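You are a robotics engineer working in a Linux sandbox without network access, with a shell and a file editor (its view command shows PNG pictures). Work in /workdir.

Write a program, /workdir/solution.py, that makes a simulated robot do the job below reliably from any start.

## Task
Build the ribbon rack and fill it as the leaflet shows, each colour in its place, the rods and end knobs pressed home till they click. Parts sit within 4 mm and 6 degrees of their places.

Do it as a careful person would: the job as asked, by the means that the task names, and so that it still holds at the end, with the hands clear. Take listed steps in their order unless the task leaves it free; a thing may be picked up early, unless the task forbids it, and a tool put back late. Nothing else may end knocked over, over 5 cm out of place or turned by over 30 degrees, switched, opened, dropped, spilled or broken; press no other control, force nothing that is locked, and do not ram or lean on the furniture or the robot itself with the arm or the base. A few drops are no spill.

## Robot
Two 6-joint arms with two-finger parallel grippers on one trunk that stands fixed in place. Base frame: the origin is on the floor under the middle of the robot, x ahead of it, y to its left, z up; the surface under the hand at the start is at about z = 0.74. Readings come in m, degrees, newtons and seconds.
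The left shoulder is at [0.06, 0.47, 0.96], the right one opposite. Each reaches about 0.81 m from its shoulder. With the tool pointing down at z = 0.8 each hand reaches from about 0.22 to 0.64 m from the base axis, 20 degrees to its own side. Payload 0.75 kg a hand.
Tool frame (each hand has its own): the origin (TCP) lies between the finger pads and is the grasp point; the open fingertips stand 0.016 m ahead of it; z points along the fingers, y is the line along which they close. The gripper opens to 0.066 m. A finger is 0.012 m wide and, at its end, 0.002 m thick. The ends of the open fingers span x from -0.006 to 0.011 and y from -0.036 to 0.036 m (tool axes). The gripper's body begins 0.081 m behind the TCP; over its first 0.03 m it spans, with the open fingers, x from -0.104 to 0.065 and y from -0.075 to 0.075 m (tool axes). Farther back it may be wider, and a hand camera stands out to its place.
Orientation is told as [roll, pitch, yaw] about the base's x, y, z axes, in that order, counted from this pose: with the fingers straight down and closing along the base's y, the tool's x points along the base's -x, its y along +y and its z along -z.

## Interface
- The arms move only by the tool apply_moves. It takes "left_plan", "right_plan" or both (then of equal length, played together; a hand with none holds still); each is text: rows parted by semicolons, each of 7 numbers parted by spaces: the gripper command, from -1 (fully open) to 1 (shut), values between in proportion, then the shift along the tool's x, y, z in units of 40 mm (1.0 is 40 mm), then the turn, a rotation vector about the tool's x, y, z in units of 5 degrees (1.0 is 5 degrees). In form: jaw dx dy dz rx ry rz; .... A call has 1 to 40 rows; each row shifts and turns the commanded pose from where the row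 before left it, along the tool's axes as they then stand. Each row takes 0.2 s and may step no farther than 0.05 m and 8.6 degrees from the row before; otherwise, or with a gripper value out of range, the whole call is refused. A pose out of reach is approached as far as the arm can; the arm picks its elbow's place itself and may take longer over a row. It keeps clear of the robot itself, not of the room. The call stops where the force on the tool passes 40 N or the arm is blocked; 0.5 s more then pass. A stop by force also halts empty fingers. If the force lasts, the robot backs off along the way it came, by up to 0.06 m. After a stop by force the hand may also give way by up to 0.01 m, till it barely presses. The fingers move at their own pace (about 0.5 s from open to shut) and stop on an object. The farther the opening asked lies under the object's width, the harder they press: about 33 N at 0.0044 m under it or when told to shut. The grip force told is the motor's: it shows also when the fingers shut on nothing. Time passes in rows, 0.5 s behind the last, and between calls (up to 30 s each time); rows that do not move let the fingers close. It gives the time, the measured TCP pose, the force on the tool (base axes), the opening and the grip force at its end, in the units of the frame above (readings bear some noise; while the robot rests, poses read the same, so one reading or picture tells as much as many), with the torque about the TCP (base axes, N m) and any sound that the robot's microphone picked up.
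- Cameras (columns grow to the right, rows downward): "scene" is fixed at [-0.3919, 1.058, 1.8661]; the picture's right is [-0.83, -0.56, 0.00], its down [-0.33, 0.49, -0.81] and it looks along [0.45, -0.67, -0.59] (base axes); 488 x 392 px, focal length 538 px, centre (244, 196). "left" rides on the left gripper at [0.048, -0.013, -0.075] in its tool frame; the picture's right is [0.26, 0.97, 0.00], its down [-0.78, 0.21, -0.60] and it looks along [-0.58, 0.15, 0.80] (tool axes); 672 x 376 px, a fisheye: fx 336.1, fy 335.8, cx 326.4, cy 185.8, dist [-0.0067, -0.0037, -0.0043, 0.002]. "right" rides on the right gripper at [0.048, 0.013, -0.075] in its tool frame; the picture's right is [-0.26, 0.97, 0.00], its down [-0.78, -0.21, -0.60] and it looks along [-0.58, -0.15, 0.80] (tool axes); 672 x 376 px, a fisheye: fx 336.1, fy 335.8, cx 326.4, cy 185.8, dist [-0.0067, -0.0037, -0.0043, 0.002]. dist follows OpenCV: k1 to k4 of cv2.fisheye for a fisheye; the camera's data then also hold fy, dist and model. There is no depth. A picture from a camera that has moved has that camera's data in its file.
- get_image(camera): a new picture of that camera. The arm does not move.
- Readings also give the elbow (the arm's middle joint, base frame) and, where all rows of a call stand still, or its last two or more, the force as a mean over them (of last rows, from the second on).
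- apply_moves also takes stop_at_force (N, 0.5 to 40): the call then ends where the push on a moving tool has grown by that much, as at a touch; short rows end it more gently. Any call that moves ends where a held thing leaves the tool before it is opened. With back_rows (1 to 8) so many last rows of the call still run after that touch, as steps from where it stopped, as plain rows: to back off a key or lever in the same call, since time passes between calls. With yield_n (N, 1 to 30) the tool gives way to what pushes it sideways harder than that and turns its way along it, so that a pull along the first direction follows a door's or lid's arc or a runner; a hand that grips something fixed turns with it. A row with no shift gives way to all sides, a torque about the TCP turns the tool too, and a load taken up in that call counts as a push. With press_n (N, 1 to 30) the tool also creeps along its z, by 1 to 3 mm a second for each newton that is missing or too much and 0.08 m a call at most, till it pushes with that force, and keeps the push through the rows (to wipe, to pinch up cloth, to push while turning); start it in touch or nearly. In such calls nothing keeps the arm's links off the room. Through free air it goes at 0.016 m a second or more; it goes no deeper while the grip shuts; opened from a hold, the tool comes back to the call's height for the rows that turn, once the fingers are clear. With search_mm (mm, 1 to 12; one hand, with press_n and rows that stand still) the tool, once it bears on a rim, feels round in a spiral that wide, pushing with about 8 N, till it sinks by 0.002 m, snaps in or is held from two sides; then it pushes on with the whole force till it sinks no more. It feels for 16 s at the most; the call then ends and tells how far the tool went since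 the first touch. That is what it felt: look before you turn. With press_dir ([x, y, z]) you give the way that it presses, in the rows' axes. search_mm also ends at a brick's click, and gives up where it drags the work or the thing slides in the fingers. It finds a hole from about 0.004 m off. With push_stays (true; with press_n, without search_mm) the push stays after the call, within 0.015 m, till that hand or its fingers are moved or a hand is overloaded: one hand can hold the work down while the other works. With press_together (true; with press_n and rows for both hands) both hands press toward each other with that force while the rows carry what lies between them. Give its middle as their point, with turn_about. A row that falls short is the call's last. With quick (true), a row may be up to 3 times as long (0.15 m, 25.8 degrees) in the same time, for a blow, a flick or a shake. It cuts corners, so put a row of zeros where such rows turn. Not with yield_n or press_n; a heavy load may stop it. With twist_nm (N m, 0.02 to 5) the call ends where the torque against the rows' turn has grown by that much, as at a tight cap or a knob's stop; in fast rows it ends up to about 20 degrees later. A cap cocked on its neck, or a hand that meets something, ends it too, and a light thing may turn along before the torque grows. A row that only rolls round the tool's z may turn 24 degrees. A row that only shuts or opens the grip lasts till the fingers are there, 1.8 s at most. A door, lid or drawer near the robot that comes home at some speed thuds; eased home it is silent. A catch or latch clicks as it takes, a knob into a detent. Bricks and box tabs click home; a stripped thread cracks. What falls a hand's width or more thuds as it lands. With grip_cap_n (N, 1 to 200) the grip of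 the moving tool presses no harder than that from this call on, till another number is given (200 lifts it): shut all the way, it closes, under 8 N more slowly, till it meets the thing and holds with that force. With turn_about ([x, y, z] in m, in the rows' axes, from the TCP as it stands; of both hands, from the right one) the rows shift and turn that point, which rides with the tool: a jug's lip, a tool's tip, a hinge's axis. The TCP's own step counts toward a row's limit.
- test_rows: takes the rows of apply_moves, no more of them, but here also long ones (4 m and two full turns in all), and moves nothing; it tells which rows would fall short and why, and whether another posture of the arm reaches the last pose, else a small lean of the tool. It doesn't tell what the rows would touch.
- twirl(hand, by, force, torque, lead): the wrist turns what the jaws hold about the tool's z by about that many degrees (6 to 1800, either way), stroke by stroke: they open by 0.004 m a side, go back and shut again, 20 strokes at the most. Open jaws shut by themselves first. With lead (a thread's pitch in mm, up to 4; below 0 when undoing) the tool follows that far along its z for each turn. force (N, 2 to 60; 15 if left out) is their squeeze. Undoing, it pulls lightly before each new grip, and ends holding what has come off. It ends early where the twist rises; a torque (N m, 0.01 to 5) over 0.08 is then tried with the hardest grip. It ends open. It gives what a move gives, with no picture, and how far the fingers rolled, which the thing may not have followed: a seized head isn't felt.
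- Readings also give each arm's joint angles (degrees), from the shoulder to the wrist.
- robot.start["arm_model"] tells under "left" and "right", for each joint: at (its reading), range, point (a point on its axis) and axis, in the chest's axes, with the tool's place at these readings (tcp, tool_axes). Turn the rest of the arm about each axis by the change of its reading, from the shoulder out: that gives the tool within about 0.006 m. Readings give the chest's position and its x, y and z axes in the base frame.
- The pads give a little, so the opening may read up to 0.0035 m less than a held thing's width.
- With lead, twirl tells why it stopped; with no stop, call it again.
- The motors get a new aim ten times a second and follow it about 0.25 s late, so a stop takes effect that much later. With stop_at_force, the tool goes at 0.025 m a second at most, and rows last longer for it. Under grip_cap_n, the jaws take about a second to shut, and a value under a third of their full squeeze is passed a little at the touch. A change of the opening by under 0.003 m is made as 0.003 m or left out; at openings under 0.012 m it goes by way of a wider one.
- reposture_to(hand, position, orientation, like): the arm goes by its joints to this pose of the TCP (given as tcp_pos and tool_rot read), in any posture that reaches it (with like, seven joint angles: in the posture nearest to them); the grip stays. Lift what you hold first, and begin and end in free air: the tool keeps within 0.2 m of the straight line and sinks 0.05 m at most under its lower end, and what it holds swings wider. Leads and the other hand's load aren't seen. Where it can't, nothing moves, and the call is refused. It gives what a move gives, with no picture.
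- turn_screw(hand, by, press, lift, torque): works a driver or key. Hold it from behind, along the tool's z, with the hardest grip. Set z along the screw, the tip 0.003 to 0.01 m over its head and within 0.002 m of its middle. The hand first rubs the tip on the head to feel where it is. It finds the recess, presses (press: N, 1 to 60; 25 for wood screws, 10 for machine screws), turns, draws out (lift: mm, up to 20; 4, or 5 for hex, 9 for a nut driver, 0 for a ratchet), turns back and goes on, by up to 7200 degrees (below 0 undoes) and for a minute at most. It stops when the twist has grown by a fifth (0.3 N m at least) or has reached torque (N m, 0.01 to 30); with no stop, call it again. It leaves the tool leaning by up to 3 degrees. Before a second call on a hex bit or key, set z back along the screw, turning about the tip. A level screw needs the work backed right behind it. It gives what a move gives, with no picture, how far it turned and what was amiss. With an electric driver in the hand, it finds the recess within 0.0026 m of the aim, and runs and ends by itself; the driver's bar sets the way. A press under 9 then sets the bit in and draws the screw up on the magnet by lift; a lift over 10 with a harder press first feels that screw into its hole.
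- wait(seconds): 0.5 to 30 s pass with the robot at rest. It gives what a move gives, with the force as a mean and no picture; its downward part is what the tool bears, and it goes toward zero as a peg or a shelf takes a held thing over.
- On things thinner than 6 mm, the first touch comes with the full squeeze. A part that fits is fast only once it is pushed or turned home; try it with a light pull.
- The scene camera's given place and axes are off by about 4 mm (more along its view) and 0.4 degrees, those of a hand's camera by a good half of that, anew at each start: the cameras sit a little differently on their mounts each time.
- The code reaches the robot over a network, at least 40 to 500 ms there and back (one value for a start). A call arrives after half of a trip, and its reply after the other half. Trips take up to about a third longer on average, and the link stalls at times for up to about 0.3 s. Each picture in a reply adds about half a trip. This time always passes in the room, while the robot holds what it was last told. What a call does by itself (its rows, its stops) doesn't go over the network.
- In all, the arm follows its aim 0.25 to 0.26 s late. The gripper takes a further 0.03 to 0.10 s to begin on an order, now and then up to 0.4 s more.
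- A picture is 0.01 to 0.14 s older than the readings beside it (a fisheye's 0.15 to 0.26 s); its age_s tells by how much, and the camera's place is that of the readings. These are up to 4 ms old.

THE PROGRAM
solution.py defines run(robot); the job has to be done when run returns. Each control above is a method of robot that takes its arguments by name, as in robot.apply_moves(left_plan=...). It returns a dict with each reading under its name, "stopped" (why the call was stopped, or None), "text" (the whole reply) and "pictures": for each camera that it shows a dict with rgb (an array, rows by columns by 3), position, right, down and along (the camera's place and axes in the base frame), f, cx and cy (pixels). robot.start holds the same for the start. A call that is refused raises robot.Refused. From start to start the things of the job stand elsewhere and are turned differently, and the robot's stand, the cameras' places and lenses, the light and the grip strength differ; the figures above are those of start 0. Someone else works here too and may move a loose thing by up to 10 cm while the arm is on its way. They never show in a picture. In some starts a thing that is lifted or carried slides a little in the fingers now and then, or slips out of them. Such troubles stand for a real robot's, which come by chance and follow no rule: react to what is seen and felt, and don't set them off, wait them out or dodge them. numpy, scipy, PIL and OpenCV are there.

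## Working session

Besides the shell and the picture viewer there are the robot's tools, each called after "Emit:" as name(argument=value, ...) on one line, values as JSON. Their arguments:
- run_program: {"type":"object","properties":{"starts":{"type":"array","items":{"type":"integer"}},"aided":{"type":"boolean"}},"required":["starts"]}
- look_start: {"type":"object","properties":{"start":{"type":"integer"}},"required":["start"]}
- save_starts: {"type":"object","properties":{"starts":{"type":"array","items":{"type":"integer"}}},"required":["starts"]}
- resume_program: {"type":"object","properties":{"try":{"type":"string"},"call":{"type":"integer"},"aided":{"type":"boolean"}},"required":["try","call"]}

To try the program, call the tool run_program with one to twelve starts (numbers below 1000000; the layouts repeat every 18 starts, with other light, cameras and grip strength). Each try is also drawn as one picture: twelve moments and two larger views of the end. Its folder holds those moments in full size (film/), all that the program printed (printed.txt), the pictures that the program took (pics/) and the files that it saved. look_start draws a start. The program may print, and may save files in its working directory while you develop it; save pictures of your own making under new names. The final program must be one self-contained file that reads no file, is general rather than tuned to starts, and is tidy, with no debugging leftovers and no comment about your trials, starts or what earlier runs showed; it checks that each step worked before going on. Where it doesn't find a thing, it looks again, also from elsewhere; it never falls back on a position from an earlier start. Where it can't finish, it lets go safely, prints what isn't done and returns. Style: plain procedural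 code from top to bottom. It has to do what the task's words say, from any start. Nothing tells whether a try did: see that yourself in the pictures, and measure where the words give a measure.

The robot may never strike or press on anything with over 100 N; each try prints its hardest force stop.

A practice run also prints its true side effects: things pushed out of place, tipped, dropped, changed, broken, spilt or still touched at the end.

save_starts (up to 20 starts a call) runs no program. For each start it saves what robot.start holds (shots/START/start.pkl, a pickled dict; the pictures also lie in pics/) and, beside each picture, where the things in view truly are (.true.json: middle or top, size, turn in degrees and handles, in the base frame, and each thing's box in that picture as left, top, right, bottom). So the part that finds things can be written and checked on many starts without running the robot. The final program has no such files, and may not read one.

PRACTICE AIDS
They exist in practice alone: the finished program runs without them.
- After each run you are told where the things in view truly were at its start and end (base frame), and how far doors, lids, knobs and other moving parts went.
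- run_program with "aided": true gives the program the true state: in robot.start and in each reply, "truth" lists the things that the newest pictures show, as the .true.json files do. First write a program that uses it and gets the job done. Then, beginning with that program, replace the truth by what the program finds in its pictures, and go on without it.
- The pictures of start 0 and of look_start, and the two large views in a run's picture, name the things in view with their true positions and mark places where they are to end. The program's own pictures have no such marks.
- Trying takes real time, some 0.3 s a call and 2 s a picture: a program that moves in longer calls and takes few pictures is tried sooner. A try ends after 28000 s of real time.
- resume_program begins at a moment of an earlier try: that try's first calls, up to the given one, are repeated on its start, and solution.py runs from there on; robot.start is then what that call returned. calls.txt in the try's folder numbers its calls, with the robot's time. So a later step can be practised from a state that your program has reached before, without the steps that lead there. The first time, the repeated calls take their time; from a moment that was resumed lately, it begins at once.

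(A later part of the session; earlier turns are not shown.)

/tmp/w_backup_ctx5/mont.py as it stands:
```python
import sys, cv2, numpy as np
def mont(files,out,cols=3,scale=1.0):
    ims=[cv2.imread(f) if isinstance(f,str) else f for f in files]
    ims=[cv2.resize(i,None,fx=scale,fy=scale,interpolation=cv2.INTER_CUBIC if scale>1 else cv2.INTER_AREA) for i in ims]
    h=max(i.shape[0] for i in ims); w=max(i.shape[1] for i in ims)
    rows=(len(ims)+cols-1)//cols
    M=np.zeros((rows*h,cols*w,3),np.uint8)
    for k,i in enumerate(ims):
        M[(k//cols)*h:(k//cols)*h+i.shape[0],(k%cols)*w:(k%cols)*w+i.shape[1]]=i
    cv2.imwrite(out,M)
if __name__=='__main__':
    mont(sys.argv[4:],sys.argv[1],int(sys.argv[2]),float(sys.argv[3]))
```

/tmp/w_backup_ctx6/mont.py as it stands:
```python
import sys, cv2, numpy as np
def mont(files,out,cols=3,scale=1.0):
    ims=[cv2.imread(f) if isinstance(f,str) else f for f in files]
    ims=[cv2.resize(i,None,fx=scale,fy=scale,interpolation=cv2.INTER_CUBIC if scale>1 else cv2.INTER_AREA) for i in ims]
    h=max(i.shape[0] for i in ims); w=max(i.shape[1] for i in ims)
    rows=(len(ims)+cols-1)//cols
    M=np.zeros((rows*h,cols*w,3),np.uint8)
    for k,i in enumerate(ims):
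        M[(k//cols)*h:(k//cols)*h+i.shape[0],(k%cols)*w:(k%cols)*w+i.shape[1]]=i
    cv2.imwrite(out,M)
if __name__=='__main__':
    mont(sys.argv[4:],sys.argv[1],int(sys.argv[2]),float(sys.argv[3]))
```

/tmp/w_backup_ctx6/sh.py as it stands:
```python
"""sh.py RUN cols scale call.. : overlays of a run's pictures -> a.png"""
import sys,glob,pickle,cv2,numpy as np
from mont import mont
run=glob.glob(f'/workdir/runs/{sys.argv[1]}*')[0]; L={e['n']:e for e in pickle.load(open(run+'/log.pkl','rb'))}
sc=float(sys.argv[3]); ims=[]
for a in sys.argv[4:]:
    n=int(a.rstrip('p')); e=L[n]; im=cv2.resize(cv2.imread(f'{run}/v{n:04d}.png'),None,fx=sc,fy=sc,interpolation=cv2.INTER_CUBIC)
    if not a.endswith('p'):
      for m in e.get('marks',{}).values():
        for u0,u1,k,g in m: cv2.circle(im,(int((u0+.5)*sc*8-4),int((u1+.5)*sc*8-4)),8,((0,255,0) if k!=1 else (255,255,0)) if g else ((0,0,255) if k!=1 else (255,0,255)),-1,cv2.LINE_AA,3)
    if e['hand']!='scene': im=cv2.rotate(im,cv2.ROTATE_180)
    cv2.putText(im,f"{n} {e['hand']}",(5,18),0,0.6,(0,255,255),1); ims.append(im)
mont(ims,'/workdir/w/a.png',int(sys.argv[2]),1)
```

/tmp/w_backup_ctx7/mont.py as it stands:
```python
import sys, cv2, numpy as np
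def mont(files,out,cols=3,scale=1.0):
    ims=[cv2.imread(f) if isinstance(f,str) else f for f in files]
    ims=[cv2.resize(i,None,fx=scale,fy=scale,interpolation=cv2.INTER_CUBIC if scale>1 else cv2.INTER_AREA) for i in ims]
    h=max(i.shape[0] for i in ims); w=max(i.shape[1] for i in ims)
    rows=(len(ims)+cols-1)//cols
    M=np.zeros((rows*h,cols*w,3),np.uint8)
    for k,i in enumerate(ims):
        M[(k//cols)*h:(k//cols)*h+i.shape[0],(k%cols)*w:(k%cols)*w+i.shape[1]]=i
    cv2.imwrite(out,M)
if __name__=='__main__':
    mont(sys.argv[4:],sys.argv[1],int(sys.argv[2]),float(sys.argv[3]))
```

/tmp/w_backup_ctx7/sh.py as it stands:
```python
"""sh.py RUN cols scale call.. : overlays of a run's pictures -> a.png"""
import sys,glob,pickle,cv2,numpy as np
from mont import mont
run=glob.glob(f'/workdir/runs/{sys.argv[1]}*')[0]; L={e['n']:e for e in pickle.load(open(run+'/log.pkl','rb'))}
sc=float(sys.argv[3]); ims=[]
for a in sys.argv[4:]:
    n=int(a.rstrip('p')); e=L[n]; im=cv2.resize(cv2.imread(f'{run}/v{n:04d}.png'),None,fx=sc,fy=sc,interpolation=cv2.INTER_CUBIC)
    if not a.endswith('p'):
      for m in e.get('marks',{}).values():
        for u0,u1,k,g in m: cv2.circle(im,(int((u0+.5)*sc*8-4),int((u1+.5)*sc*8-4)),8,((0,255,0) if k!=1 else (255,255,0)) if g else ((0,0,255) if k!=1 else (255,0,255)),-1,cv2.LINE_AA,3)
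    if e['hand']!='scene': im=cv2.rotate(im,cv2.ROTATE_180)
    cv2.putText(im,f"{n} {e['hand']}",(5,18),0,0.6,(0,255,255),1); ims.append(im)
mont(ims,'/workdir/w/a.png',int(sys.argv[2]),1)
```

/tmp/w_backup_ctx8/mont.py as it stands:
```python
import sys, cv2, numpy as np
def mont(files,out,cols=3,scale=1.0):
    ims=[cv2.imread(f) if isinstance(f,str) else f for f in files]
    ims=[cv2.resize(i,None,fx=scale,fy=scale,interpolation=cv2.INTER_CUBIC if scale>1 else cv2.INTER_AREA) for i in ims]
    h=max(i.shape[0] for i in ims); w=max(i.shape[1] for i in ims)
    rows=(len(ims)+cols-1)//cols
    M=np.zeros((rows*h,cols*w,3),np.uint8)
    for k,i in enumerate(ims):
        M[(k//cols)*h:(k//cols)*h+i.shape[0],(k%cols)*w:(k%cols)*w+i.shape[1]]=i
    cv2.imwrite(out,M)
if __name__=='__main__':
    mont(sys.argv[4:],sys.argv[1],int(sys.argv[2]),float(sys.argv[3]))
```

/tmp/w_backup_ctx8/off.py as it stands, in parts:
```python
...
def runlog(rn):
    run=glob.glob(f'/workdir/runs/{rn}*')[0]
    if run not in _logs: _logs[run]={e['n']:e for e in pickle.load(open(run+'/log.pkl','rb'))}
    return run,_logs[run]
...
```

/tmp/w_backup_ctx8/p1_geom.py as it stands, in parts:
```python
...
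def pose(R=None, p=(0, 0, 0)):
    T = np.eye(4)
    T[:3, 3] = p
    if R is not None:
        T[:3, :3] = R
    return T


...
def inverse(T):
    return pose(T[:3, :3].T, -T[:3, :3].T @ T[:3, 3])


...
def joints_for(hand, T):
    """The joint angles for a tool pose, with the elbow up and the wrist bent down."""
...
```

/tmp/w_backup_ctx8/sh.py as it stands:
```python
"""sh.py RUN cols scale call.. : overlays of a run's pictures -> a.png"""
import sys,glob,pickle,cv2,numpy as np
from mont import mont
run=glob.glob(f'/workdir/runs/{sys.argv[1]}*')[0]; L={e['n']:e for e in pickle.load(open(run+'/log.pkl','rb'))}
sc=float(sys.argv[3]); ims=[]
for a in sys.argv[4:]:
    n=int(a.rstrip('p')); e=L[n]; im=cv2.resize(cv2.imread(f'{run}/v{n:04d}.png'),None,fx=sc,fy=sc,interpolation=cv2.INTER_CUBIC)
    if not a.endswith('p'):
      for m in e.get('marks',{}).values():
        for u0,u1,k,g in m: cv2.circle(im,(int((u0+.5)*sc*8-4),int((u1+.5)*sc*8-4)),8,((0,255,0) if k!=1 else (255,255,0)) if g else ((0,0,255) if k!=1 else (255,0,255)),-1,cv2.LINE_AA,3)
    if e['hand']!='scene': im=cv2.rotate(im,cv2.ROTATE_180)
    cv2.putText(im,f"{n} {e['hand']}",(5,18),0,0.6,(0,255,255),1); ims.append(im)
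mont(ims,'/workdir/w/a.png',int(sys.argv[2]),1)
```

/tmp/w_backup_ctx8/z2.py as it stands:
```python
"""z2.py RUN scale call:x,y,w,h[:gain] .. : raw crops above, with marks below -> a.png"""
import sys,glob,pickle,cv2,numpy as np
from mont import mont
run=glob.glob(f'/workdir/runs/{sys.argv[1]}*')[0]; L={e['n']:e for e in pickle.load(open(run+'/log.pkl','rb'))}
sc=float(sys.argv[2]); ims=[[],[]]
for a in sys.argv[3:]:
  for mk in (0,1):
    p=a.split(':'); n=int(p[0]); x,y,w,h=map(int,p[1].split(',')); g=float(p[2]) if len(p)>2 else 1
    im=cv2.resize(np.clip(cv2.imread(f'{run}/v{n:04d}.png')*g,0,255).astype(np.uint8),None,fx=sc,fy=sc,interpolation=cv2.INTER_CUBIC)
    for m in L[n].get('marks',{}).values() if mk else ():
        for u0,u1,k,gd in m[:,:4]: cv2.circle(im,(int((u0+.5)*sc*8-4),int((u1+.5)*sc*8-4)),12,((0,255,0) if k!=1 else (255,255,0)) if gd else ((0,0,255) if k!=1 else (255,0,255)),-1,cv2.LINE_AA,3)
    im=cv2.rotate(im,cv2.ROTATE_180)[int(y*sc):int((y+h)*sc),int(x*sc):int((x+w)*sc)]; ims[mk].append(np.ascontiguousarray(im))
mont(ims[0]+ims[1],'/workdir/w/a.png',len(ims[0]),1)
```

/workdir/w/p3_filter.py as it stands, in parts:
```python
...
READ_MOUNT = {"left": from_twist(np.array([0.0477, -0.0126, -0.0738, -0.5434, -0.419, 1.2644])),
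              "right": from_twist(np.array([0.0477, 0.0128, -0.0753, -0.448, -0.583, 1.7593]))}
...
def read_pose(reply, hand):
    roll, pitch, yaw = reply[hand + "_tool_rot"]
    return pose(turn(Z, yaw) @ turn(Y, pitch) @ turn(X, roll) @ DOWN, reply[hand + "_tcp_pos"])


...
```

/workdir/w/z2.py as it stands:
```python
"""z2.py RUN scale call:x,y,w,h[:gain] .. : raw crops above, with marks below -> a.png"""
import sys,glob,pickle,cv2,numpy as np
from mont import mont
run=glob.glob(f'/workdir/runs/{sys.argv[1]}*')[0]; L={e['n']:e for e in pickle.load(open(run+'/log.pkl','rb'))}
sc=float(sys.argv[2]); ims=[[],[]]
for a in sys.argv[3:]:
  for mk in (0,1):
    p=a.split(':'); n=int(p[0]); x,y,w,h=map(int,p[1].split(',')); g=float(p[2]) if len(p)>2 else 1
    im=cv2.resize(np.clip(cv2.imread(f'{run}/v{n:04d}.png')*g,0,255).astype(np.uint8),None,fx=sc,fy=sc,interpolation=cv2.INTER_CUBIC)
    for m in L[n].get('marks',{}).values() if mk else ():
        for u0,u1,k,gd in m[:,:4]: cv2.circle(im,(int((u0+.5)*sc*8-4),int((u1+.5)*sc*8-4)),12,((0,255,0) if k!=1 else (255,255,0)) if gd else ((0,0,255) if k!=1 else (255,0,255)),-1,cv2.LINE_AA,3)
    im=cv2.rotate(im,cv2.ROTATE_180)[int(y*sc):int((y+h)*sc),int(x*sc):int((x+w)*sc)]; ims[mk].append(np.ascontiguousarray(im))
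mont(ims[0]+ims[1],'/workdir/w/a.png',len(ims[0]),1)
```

View /workdir/w/a.png

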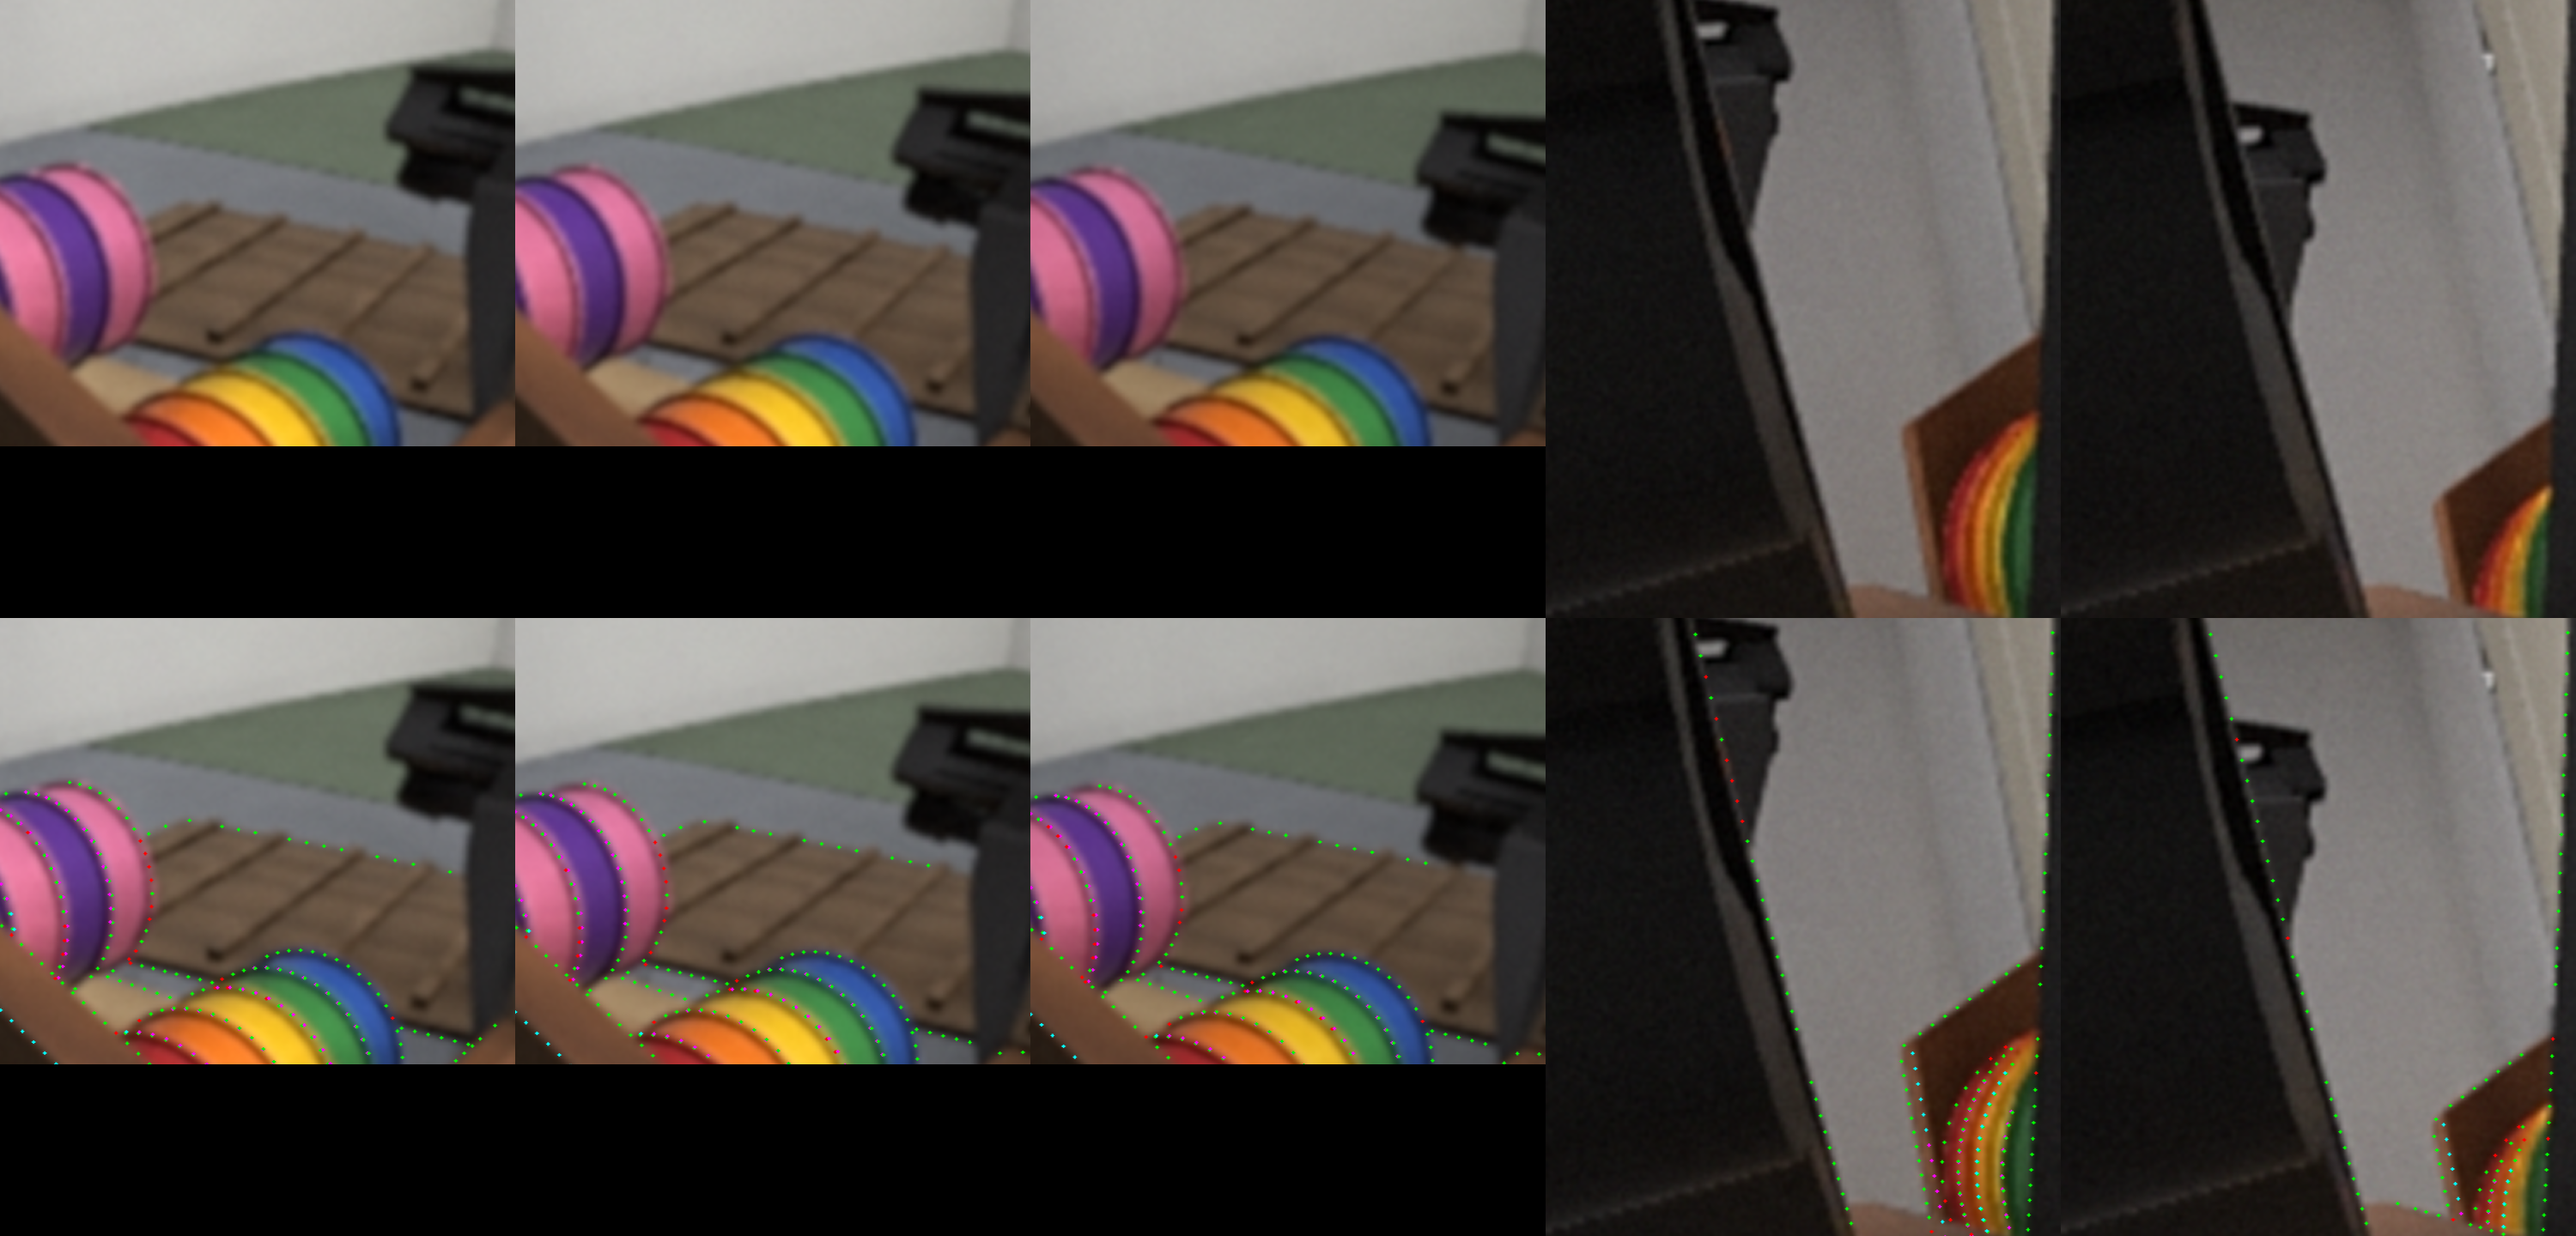

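```bash
cd /workdir/w; python3 z2.py 027_start243 3 785:310,160,120,140 788:310,160,120,140 791:310,160,120,140 789:300,200,120,140:2 792:300,200,120,140:2
```

```text
(no output)
```

View /workdir/w/a.png

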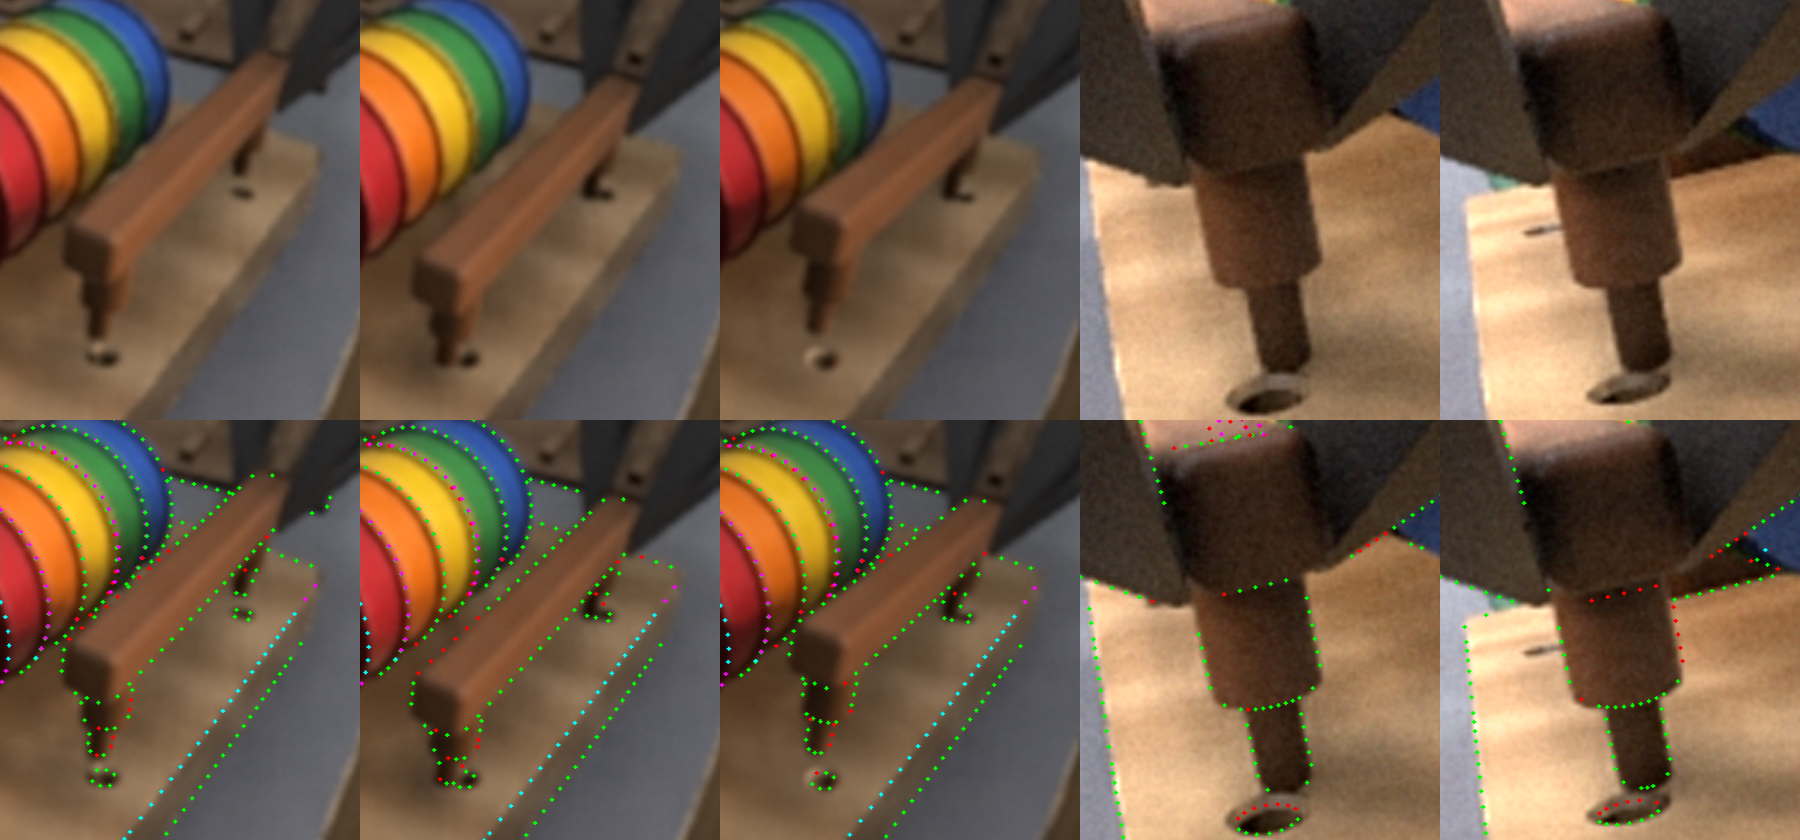

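```bash
cd /workdir/w; cat > t24.py <<'E'
from off import *
run,L=runlog(sys.argv[1]); hand=sys.argv[2]
for n in range(int(sys.argv[3]),int(sys.argv[4])):
    e=L[n]
    if e['name']=='get_image':
        if e['hand']!=hand: continue
        p=e['picture']; u,_,v=np.linalg.svd(np.column_stack([p['right'],p['down'],p['along']]))
        T=pose(u@v,p['position'])@inverse(READ_MOUNT[hand]); print(n,'pic ',(T[:3,3]*1e3).round(1),joints_for(hand,T).round(1),p.get('age_s'))
    else:
        T=read_pose(e['reply'],hand); print(n,'move',(T[:3,3]*1e3).round(1),joints_for(hand,T).round(1),'aim',joints_for(hand,e['aim'][hand]).round(1),e['reply'][hand+'_wrist_force'],e['reply'][hand+'_wrist_torque'],e['reply']['clock'])
E
python3 t24.py 027_start243 right 783 803; python3 sh.py 027_start243 2 1.0 788 789 791 792
```

```text
783 move [287.1 -82.7 819.9] [  45.9   24.4  126.4  108.3   34.  -144.2] aim [  45.9   22.3  126.7  108.5   33.8 -144.1] [2.2, 2.5, -4.5] [0.1, 0.05, 0.04] 1106.0
784 move [288.1 -82.7 814.8] [  46.1   25.2  126.5  110.8   34.  -146.6] aim [  46.2   25.1  126.9  111.6   34.6 -147.6] [1.4, 0.8, 2.2] [-0.07, -0.03, -0.02] 1107.3
786 pic  [288.5 -82.4 814.6] [  46.    25.3  126.4  110.6   34.1 -146.5] 0.214
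787 move [288.9 -79.7 807.1] [  46.3   27.   125.9  112.9   34.5 -149.2] aim [  46.4   27.1  125.6  113.6   34.9 -150.1] [-3.6, -4.5, 6.3] [-0.17, -0.01, 0.0] 1110.6
789 pic  [289.9 -78.9 807.4] [  46.2   27.   125.6  112.5   34.5 -148.8] 0.203
790 move [287.6 -83.8 806.2] [  43.9   29.6  127.9  119.1   43.7 -158.2] aim [  43.6   30.   128.7  119.5   44.  -158.9] [1.7, 3.8, 6.0] [-0.06, -0.02, -0.04] 1114.4
792 pic  [288.3 -83.7 806.4] [  43.7   29.7  127.8  118.8   43.9 -158.1] 0.192
793 move [287.6 -84.1 813. ] [  43.8   28.3  128.1  117.8   43.3 -156.6] aim [  43.7   26.3  128.3  117.6   43.1 -156.3] [1.5, 2.8, -4.2] [0.13, 0.0, 0.05] 1117.2
794 move [285.  -82.4 813.5] [  46.5   25.2  126.8  111.2   33.7 -146.7] aim [  46.7   23.1  126.3  111.6   33.5 -147. ] [-1.1, -1.6, -3.4] [0.12, 0.05, 0.06] 1118.7
796 pic  [286.1 -82.1 814. ] [  46.4   25.2  126.6  111.    33.7 -146.5] 0.219
797 move [285.3 -80.6 807.3] [  46.6   26.8  126.7  114.2   34.9 -150.6] aim [  46.4   27.1  126.5  114.5   35.2 -151.3] [-2.4, -2.8, 6.3] [-0.2, -0.03, -0.01] 1121.2
799 pic  [286.3 -80.  807.2] [  46.5   26.9  126.4  113.9   35.  -150.5] 0.212
800 move [285.7 -83.5 806.1] [  44.3   29.6  128.5  120.9   43.8 -159. ] aim [  44.1   29.9  129.1  121.3   43.6 -159.4] [-0.5, 1.1, 9.5] [-0.07, 0.06, 0.03] 1125.0
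802 pic  [286.5 -83.  806.6] [  44.3   29.5  128.3  120.7   43.7 -158.8] 0.192
```

View /workdir/w/a.png

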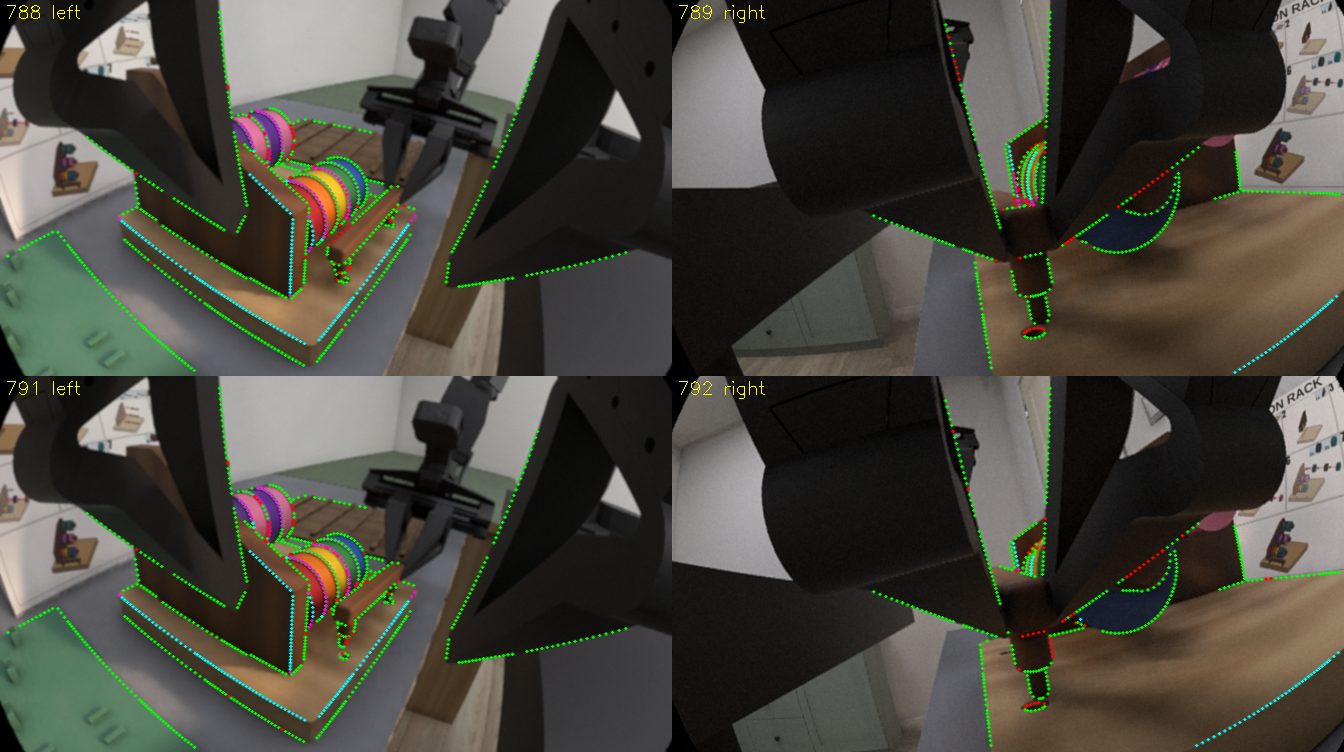

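```bash
cd /workdir/runs; for d in 026_start* 027_start*; do echo "#### $d $(grep -E 'placed knob 3' $d/log.txt | tail -1 | sed 's/.*base//')"; awk '/== done knob 3/{f=1} f' $d/log.txt | grep -E "step|entered|seated|placed|TROUBLE" | sed -e 's/   entered bar/E/; s/  */ /g; s/\. / /g' | awk '/^E/{printf "%s:%s ", $2,$3; next} {printf "\n  %s ", substr($0,1,100)}' | head -9 | cut -c1-200; echo; done 2>/dev/null | grep -v '^$' | head -150
```

```text
#### 026_start216  [404.5 -46.7 768.2   0.    0.1  -9.8]
  step right bar merit 0.35 G [ 0 50 8 116 116 -21.] q [70 60 46 -9 56 26.] 4.5:5.2 8.5:9.0 
   seated bar [-0.1 -0.2 -0.4 0.1 0.2 -0 ] 
   placed bar 89/0.93 [ 0.4 -0.1 -0.6 0.2 -0.6 -0.1] base [404.9 -42.6 768.2 0 0.1 -9.4] 
#### 026_start217  [387.2 -48.6 768.   -0.   -0.1  -9.6]
  TROUBLE bar there is no way to carry the bar 
  TROUBLE bar there is no way to carry the bar 
  TROUBLE bar there is no way to carry the bar 
  TROUBLE bar there is no way to carry the bar 
  TROUBLE bar there is no way to carry the bar 
  TROUBLE bar there is no way to carry the bar 
#### 026_start218 
#### 026_start219  [397.5 -19.2 768.1  -0.1  -0.1 -12.2]
  step left bar merit 0.66 G [ -0 -53 8 127 127 0.] q [ 42 26 109 -1 44 -12.] 
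  TROUBLE bar the bar does not line up with its place 
  TROUBLE bar a move was stopped: stopped in row 7 (left hand): the force on the tool passed its limit 
  TROUBLE bar a move was stopped: stopped in row 6 (left hand): the force on the tool passed its limit 
  step left bar merit 1 G [ 0 -51 10 -127 -127 -0.] q [ 25 -26 121 1 73 4.] 4.5:4.6 8.5:7.9 
   seated bar [ 1.2 -0.6 -0.1 -0.1 -0.1 -0 ] 
   placed bar 75/0.97 [ 0.8 -0.4 -0.6 0.4 -1 -0.1] base [397.8 -17.4 768.1 -0.1 -0.1 -11.9] 
#### 026_start220  [432.4 -53.5 768.3   0.1   0.1   2. ]
  TROUBLE bar there is no way to carry the bar 
  TROUBLE bar there is no way to carry the bar 
  TROUBLE bar there is no way to carry the bar 
  TROUBLE bar there is no way to carry the bar 
  TROUBLE bar there is no way to carry the bar 
  TROUBLE bar there is no way to carry the bar 
#### 026_start221  [354.6 -36.9 768.1  -0.   -0.1 -12.4]
  step left bar merit 0.51 G [ -0 -53 8 127 127 0.] q [ 46 14 132 -6 35 123.] 4.5:4.8 8.5:7.7 
   seated bar [ 0.6 -0.4 -0.7 -0.1 -0.4 -0.1] 
   placed bar 70/0.99 [ 0.4 -0.4 -0.5 0.3 -1 -0.1] base [355.4 -34.7 768.1 -0 -0.1 -12 ] 
#### 026_start222  [430.7 -15.8 768.1  -0.   -0.1 -18.4]
  step left bar merit 0.5 G [ -0 -53 8 127 127 0.] q [ 24 14 133 6 31 -61.] 
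  TROUBLE bar the bar does not line up with its place 
  TROUBLE bar a move was stopped: stopped in row 7 (left hand): the force on the tool passed its limit 
  step left bar merit 1 G [ 0 -52 8 -127 -127 2.] q [ 24 -25 121 1 73 3.] 4.5:4.5 8.5:9.1 
   seated bar [ 1 -0.6 -1.8 0.1 -0.2 -0.3] 
   placed bar 72/0.97 [ 0.4 -0.1 -0.8 0.5 -1.1 -0.1] base [430.6 -15.4 768.1 -0 -0.1 -18.5] 
#### 026_start224  [394.2 -41.1 768.1   0.    0.   -6.3]
  step left bar merit 0.45 G [-12 25 0 -69 69 -69.] q [ 37 15 138 -4 30 -89.] 
  TROUBLE bar the bar is not where it was 
  step left bar merit 0.53 G [-12 -24 0 -78 54 -54.] q [ 12 17 138 29 36 -135.] 
  step right bar merit 0.33 G [ 0 53 8 104 104 -38.] q [ 41 26 69 30 63 -132.] 4.5:-0.2 4.5:1.5 8.5:6.2 
   seated bar [ 0.5 -0.7 -0.4 -0.3 0.1 0.1] 
   placed bar 57/0.93 [ 0.3 -0.1 -0.3 0.5 0.2 0.2] base [394.3 -40.2 768.1 -0 -0 -6 ] 
#### 026_start229  [439.2 -23.4 768.1  -0.   -0.   -6.6]
  TROUBLE bar there is no way to carry the bar 
  TROUBLE bar there is no way to carry the bar 
  TROUBLE bar there is no way to carry the bar 
  TROUBLE bar there is no way to carry the bar 
  TROUBLE bar there is no way to carry the bar 
  TROUBLE bar there is no way to carry the bar 
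#### 026_start230  [353.9   3.4 768.2  -0.    0.   -9.6]
  step left bar merit 0.65 G [ 0 53 8 127 -127 0.] q [ 49 22 119 -6 42 -67.] 
  TROUBLE bar the bar is not where it was 
  step left bar merit 0.42 G [-12 -24 0 -78 54 -54.] q [ 48 34 104 -20 56 128.] 
  step right bar merit 0.08 G [ 0 50 8 116 116 -21.] q [ 48 18 82 9 47 -87.] 4.5:3.1 8.5:7.3 
   seated bar [-0.2 0.9 0.1 0.2 0.1 0.1] 
   placed bar 95/0.97 [ 0.7 0.1 -0.3 0.4 -0.6 0.1] base [353.3 7.1 768.2 -0 0 -8.7] 
#### 026_start232  [ 333.  -108.7  768.2   -0.1    0.   -18. ]
  TROUBLE bar there is no way to carry the bar 
  TROUBLE bar there is no way to carry the bar 
  TROUBLE bar there is no way to carry the bar 
  TROUBLE bar there is no way to carry the bar 
  TROUBLE bar there is no way to carry the bar 
  TROUBLE bar there is no way to carry the bar 
#### 026_start233 
#### 027_start235  [396.5 -42.3 768.1   0.   -0.1  -9.5]
  step left bar merit 0.59 G [ 0 61 7 98 98 -45.] q [ 55 51 78 -30 93 150.] 
  step right bar merit 0.36 G [ -0 -57 8 -114 114 24.] q [ 37 28 83 55 72 -102.] 4.5:3.2 8.5:6.9 
   seated bar [ 0.3 0.4 -0.1 -0.2 -0.1 -0 ] 
   placed bar 91/0.93 [ 0.5 0.4 0 0 0 -0.1] base [396.7 -42.4 768.1 0.1 -0.1 -9.2] 
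#### 027_start236  [400.5 -40.7 768.1   0.   -0.2  -1.6]
  TROUBLE bar there is no way to carry the bar 
  TROUBLE bar there is no way to carry the bar 
  TROUBLE bar there is no way to carry the bar 
  TROUBLE bar there is no way to carry the bar 
  TROUBLE bar there is no way to carry the bar 
  TROUBLE bar there is no way to carry the bar 
#### 027_start237  [390.  -40.1 768.2   0.1  -0.1 -14.4]
  step left bar merit 0.9 G [ -0 -58 8 127 127 0.] q [ 41 28 107 1 45 -14.] 4.5:3.9 8.5:8.6 
   seated bar [ 0.3 -0.7 3.5 0.1 0.1 0.1] 
  TROUBLE bar the bar stops short of its place 
  step left bar merit 1 G [ 0 -58 9 127 127 -0.] q [ 26 -24 121 -1 73 6.] 4.5:0.9 4.5:2.5 8.5:8.7 
   seated bar [ 0.1 -0.2 -0.7 0.1 0.1 -0.1] 
   placed bar 65/0.97 [ 0.1 0.2 -0.4 0.4 -0.2 -0.1] base [390.1 -40.6 768.2 0 -0.1 -13.9] 
#### 027_start238  [431.  -70.5 768.3   0.    0.1   3.5]
  step left bar merit 0.47 G [ 0 57 8 114 114 -24.] q [ 24 17 139 74 21 -120.] 
  TROUBLE bar the bar is not where it was 
  step left bar merit 0.63 G [-11 -21 0 -69 69 -69.] q [ 44 25 121 -1 34 -30.] 
  step right bar merit 0.68 G [ 0 59 8 106 106 -35.] q [ 54 13 85 4 53 -97.] 4.5:0.6 4.5:-1.0 4.5:-0.8 4.5:-1.7 4.5:1.0 4.5:-1.1 4.5:5.6 8.5:9.2 
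   seated bar [ 0.3 -1.1 -0 0 0.2 -0 ] 
   placed bar 62/0.96 [ 0.1 0.2 0.2 -0.1 -0.1 -0.1] base [430.6 -69.3 768.3 0 0 3.3] 
#### 027_start241  [407.6 -54.1 768.2   0.   -0.1  -5.7]
  step left bar merit 0.48 G [ -0 -61 7 -98 98 45.] q [ 12 27 134 84 50 -157.] 
  step right bar merit 0.47 G [ 0 59 8 106 106 -35.] q [ 35 28 85 62 74 -107.] 4.5:0.0 4.5:-0.5 4.5:0.4 4.5:-1.7 4.5:-1.6 4.5:-1.7 4.5:1.3 8.5:0.9 4.5:-1.1 4.5:-1.3 
  TROUBLE bar the bar catches at its place 
  step right bar merit 1 G [ -0 -59 6 -104 101 38.] q [ 25 -24 120 -1 74 6.] 4.5:0.4 4.5:-0.8 4.5:-0.9 4.5:-0.8 4.5:-0.9 4.5:-1.0 4.5:2.5 8.5:9.8 
   seated bar [-0.3 -0.9 -0.1 0.1 0.2 -0.1] 
   placed bar 75/0.93 [-0.2 0.2 0.1 -0 0.1 -0.1] base [407.8 -53 768.1 0 -0.1 -5.8] 
#### 027_start243  [407.7 -30.1 768.4  -0.    0.   -3.2]
  step left bar merit 0.54 G [ 0 55 8 121 121 -13.] q [ 44 18 128 12 23 -27.] 
  step right bar merit 0.34 G [ -0 -61 7 -98 98 45.] q [ 64 14 87 -28 53 13.] 4.5:-1.4 4.5:-0.7 4.5:0.1 4.5:6.1 8.5:-6.1 4.5:5.6 8.5:2.8 4.5:6.5 8.5:-6.6 4.5:6.1 8.5:-1.5 4.5:-1.1 4.5:0.1 
  TROUBLE bar the bar catches at its place 
  step right bar merit 1 G [ -1 -60 6 -94 91 49.] q [ 26 -24 120 -1 74 6.] 
  step left bar merit 0.9 G [ 0 57 8 114 114 -24.] q [ 37 28 84 59 72 -105.] 
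  step left bar merit 1 G [ 0 -57 6 -114 114 24.] q [ 36 28 85 59 71 -105.] 
  step right bar merit 0.35 G [ 0 61 7 98 98 -45.] q [60 12 85 -0 62 -0.] 4.5:-0.1 4.5:-0.9 4.5:-0.9 4.5:-1.5 4.5:-1.2 4.5:-1.1 4.5:0.4 4.5:-1.5 4.5:-1.4 
  TROUBLE bar the bar catches at its place 
#### 027_start244  [417.5 -44.9 768.3   0.1  -0.   -7. ]
  step left bar merit 0.6 G [ -0 -61 7 -98 98 45.] q [ 50 45 90 -33 86 151.] 
  step right bar merit 0.45 G [ 0 59 8 106 106 -35.] q [ 35 28 85 62 74 -107.] 4.5:0.8 4.5:0.7 4.5:0.5 4.5:0.5 4.5:0.1 4.5:-1.5 4.5:0.8 4.5:-1.1 4.5:-1.4 
  TROUBLE bar the bar catches at its place 
  step right bar merit 1 G [ -0 -59 5 -103 100 39.] q [ 26 -24 120 -1 74 6.] 4.5:0.5 4.5:1.2 8.5:0.1 4.5:-1.3 4.5:-0.1 4.5:8.8 8.5:-4.0 4.5:-1.5 4.5:8.4 8.5:1.2 4.5:-1.6 4.5:-1.4 
  TROUBLE bar the bar catches at its place 
  step right bar merit 1 G [ -1 -58 3 -98 95 43.] q [ 43 5 94 3 74 -22.] 
  step left bar merit 0.9 G [ 0 59 8 106 106 -35.] q [ 35 28 85 62 74 -106.] 
  step left bar merit 1 G [ -0 -59 8 -106 106 35.] q [ 35 28 87 63 72 -108.] 
#### 027_start245  [395.7 -41.5 768.2   0.1  -0.1  -5.4]
  step left bar merit 0.9 G [ -0 -58 8 127 127 0.] q [ 43 31 101 1 45 2.] 
  step left bar merit 1 G [ -0 -58 10 -127 -127 -0.] q [ 43 26 100 1 51 1.] 
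  step right bar merit 0.87 G [-11 25 0 78 54 54.] q [49 24 72 22 62 43.] 
  step right bar merit 1 G [ 10 -26 0 58 -84 -84.] q [49 24 71 22 62 43.] 
  step left bar merit 0.9 G [ 0 55 8 121 121 -13.] q [ 47 20 81 9 48 -87.] 
  TROUBLE bar there is no way to hold the bar for its place 
  step left bar merit 0.9 G [ 0 -54 8 127 -127 0.] q [ -1 32 101 1 46 -1.] 
  step left bar merit 1 G [ 0 -54 7 -126 127 2.] q [ -1 27 101 0 51 -1.] 
#### 027_start246  [379.  -33.7 768.2   0.1  -0.1  -7.6]
  step left bar merit 0.74 G [ -0 -58 8 127 127 0.] q [ 49 20 122 -15 32 -28.] 4.5:2.0 8.5:2.2 4.5:-3.1 4.5:1.0 4.5:0.6 4.5:-4.5 4.5:4.2 8.5:29.5 
   seated bar [-10.5 17.6 -1.7 -0.6 -0.6 0.5] 
   placed bar 86/0.08 [0 0 0 0 0 0.] base [378.7 -32 768.2 0.1 -0.1 -7.2] 
  TROUBLE bar the bar is not seen in its place 
  step right bar merit 0.84 G [ 0 -55 8 -121 121 13.] q [ 5 41 82 19 63 -97.] 
  TROUBLE bar the bar is not where it was 
  step right bar merit 0.87 G [ 0 -55 8 -121 121 13.] q [ -3 39 89 23 51 -109.] 
  TROUBLE bar the bar is not where it was 
#### 027_start247  [428.6 -21.6 768.2   0.   -0.1  -2.4]
  step left bar merit 0.64 G [ 0 61 7 98 98 -45.] q [ -7 32 120 61 60 -148.] 
  step right bar merit 0.54 G [ -0 -59 8 -106 106 35.] q [ 35 28 85 62 74 -107.] 4.5:1.0 4.5:1.2 8.5:1.2 4.5:0.8 4.5:0.4 4.5:0.5 4.5:-0.9 4.5:3.5 8.5:7.5 
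   seated bar [ 0.5 -0.2 0.1 0.1 0.1 -0.1] 
   placed bar 80/0.94 [ 0.3 0.2 0 -0.1 0.1 -0.1] base [428 -20.6 768.2 0 -0.1 -2.4] 
#### 027_start249  [ 402.4 -105.7  768.2    0.    -0.1   -6. ]
  step left bar merit 0.19 G [ 0 57 8 114 114 -24.] q [ 63 25 119 -32 16 54.] 
  step right bar merit 0.23 G [ -0 -61 7 -98 98 45.] q [60 12 85 -0 62 0.] 4.5:-1.0 4.5:-1.6 4.5:-1.3 4.5:-1.3 4.5:0.3 4.5:-1.3 4.5:1.3 8.5:6.2 
   seated bar [-0.3 2.7 9.2 1.5 -0.3 0.5] 
  TROUBLE bar the bar stops short of its place 
  step right bar merit 1 G [ -0 -62 5 -93 90 49.] q [ 25 -25 120 -1 74 5.] 
  step left bar merit 0.9 G [ 0 57 8 114 114 -24.] q [ 37 28 85 60 72 -105.] 
  step left bar merit 1 G [ 0 -57 7 -115 114 24.] q [ 36 29 86 62 72 -107.] 
  step right bar merit 0.25 G [ 0 61 7 98 98 -45.] q [60 12 84 -0 62 0.] 4.5:-0.4 4.5:-0.8 4.5:-1.1 4.5:4.4 8.5:-5.7 4.5:-1.3 4.5:3.7 8.5:-5.5 4.5:1.6 8.5:8.6 
```

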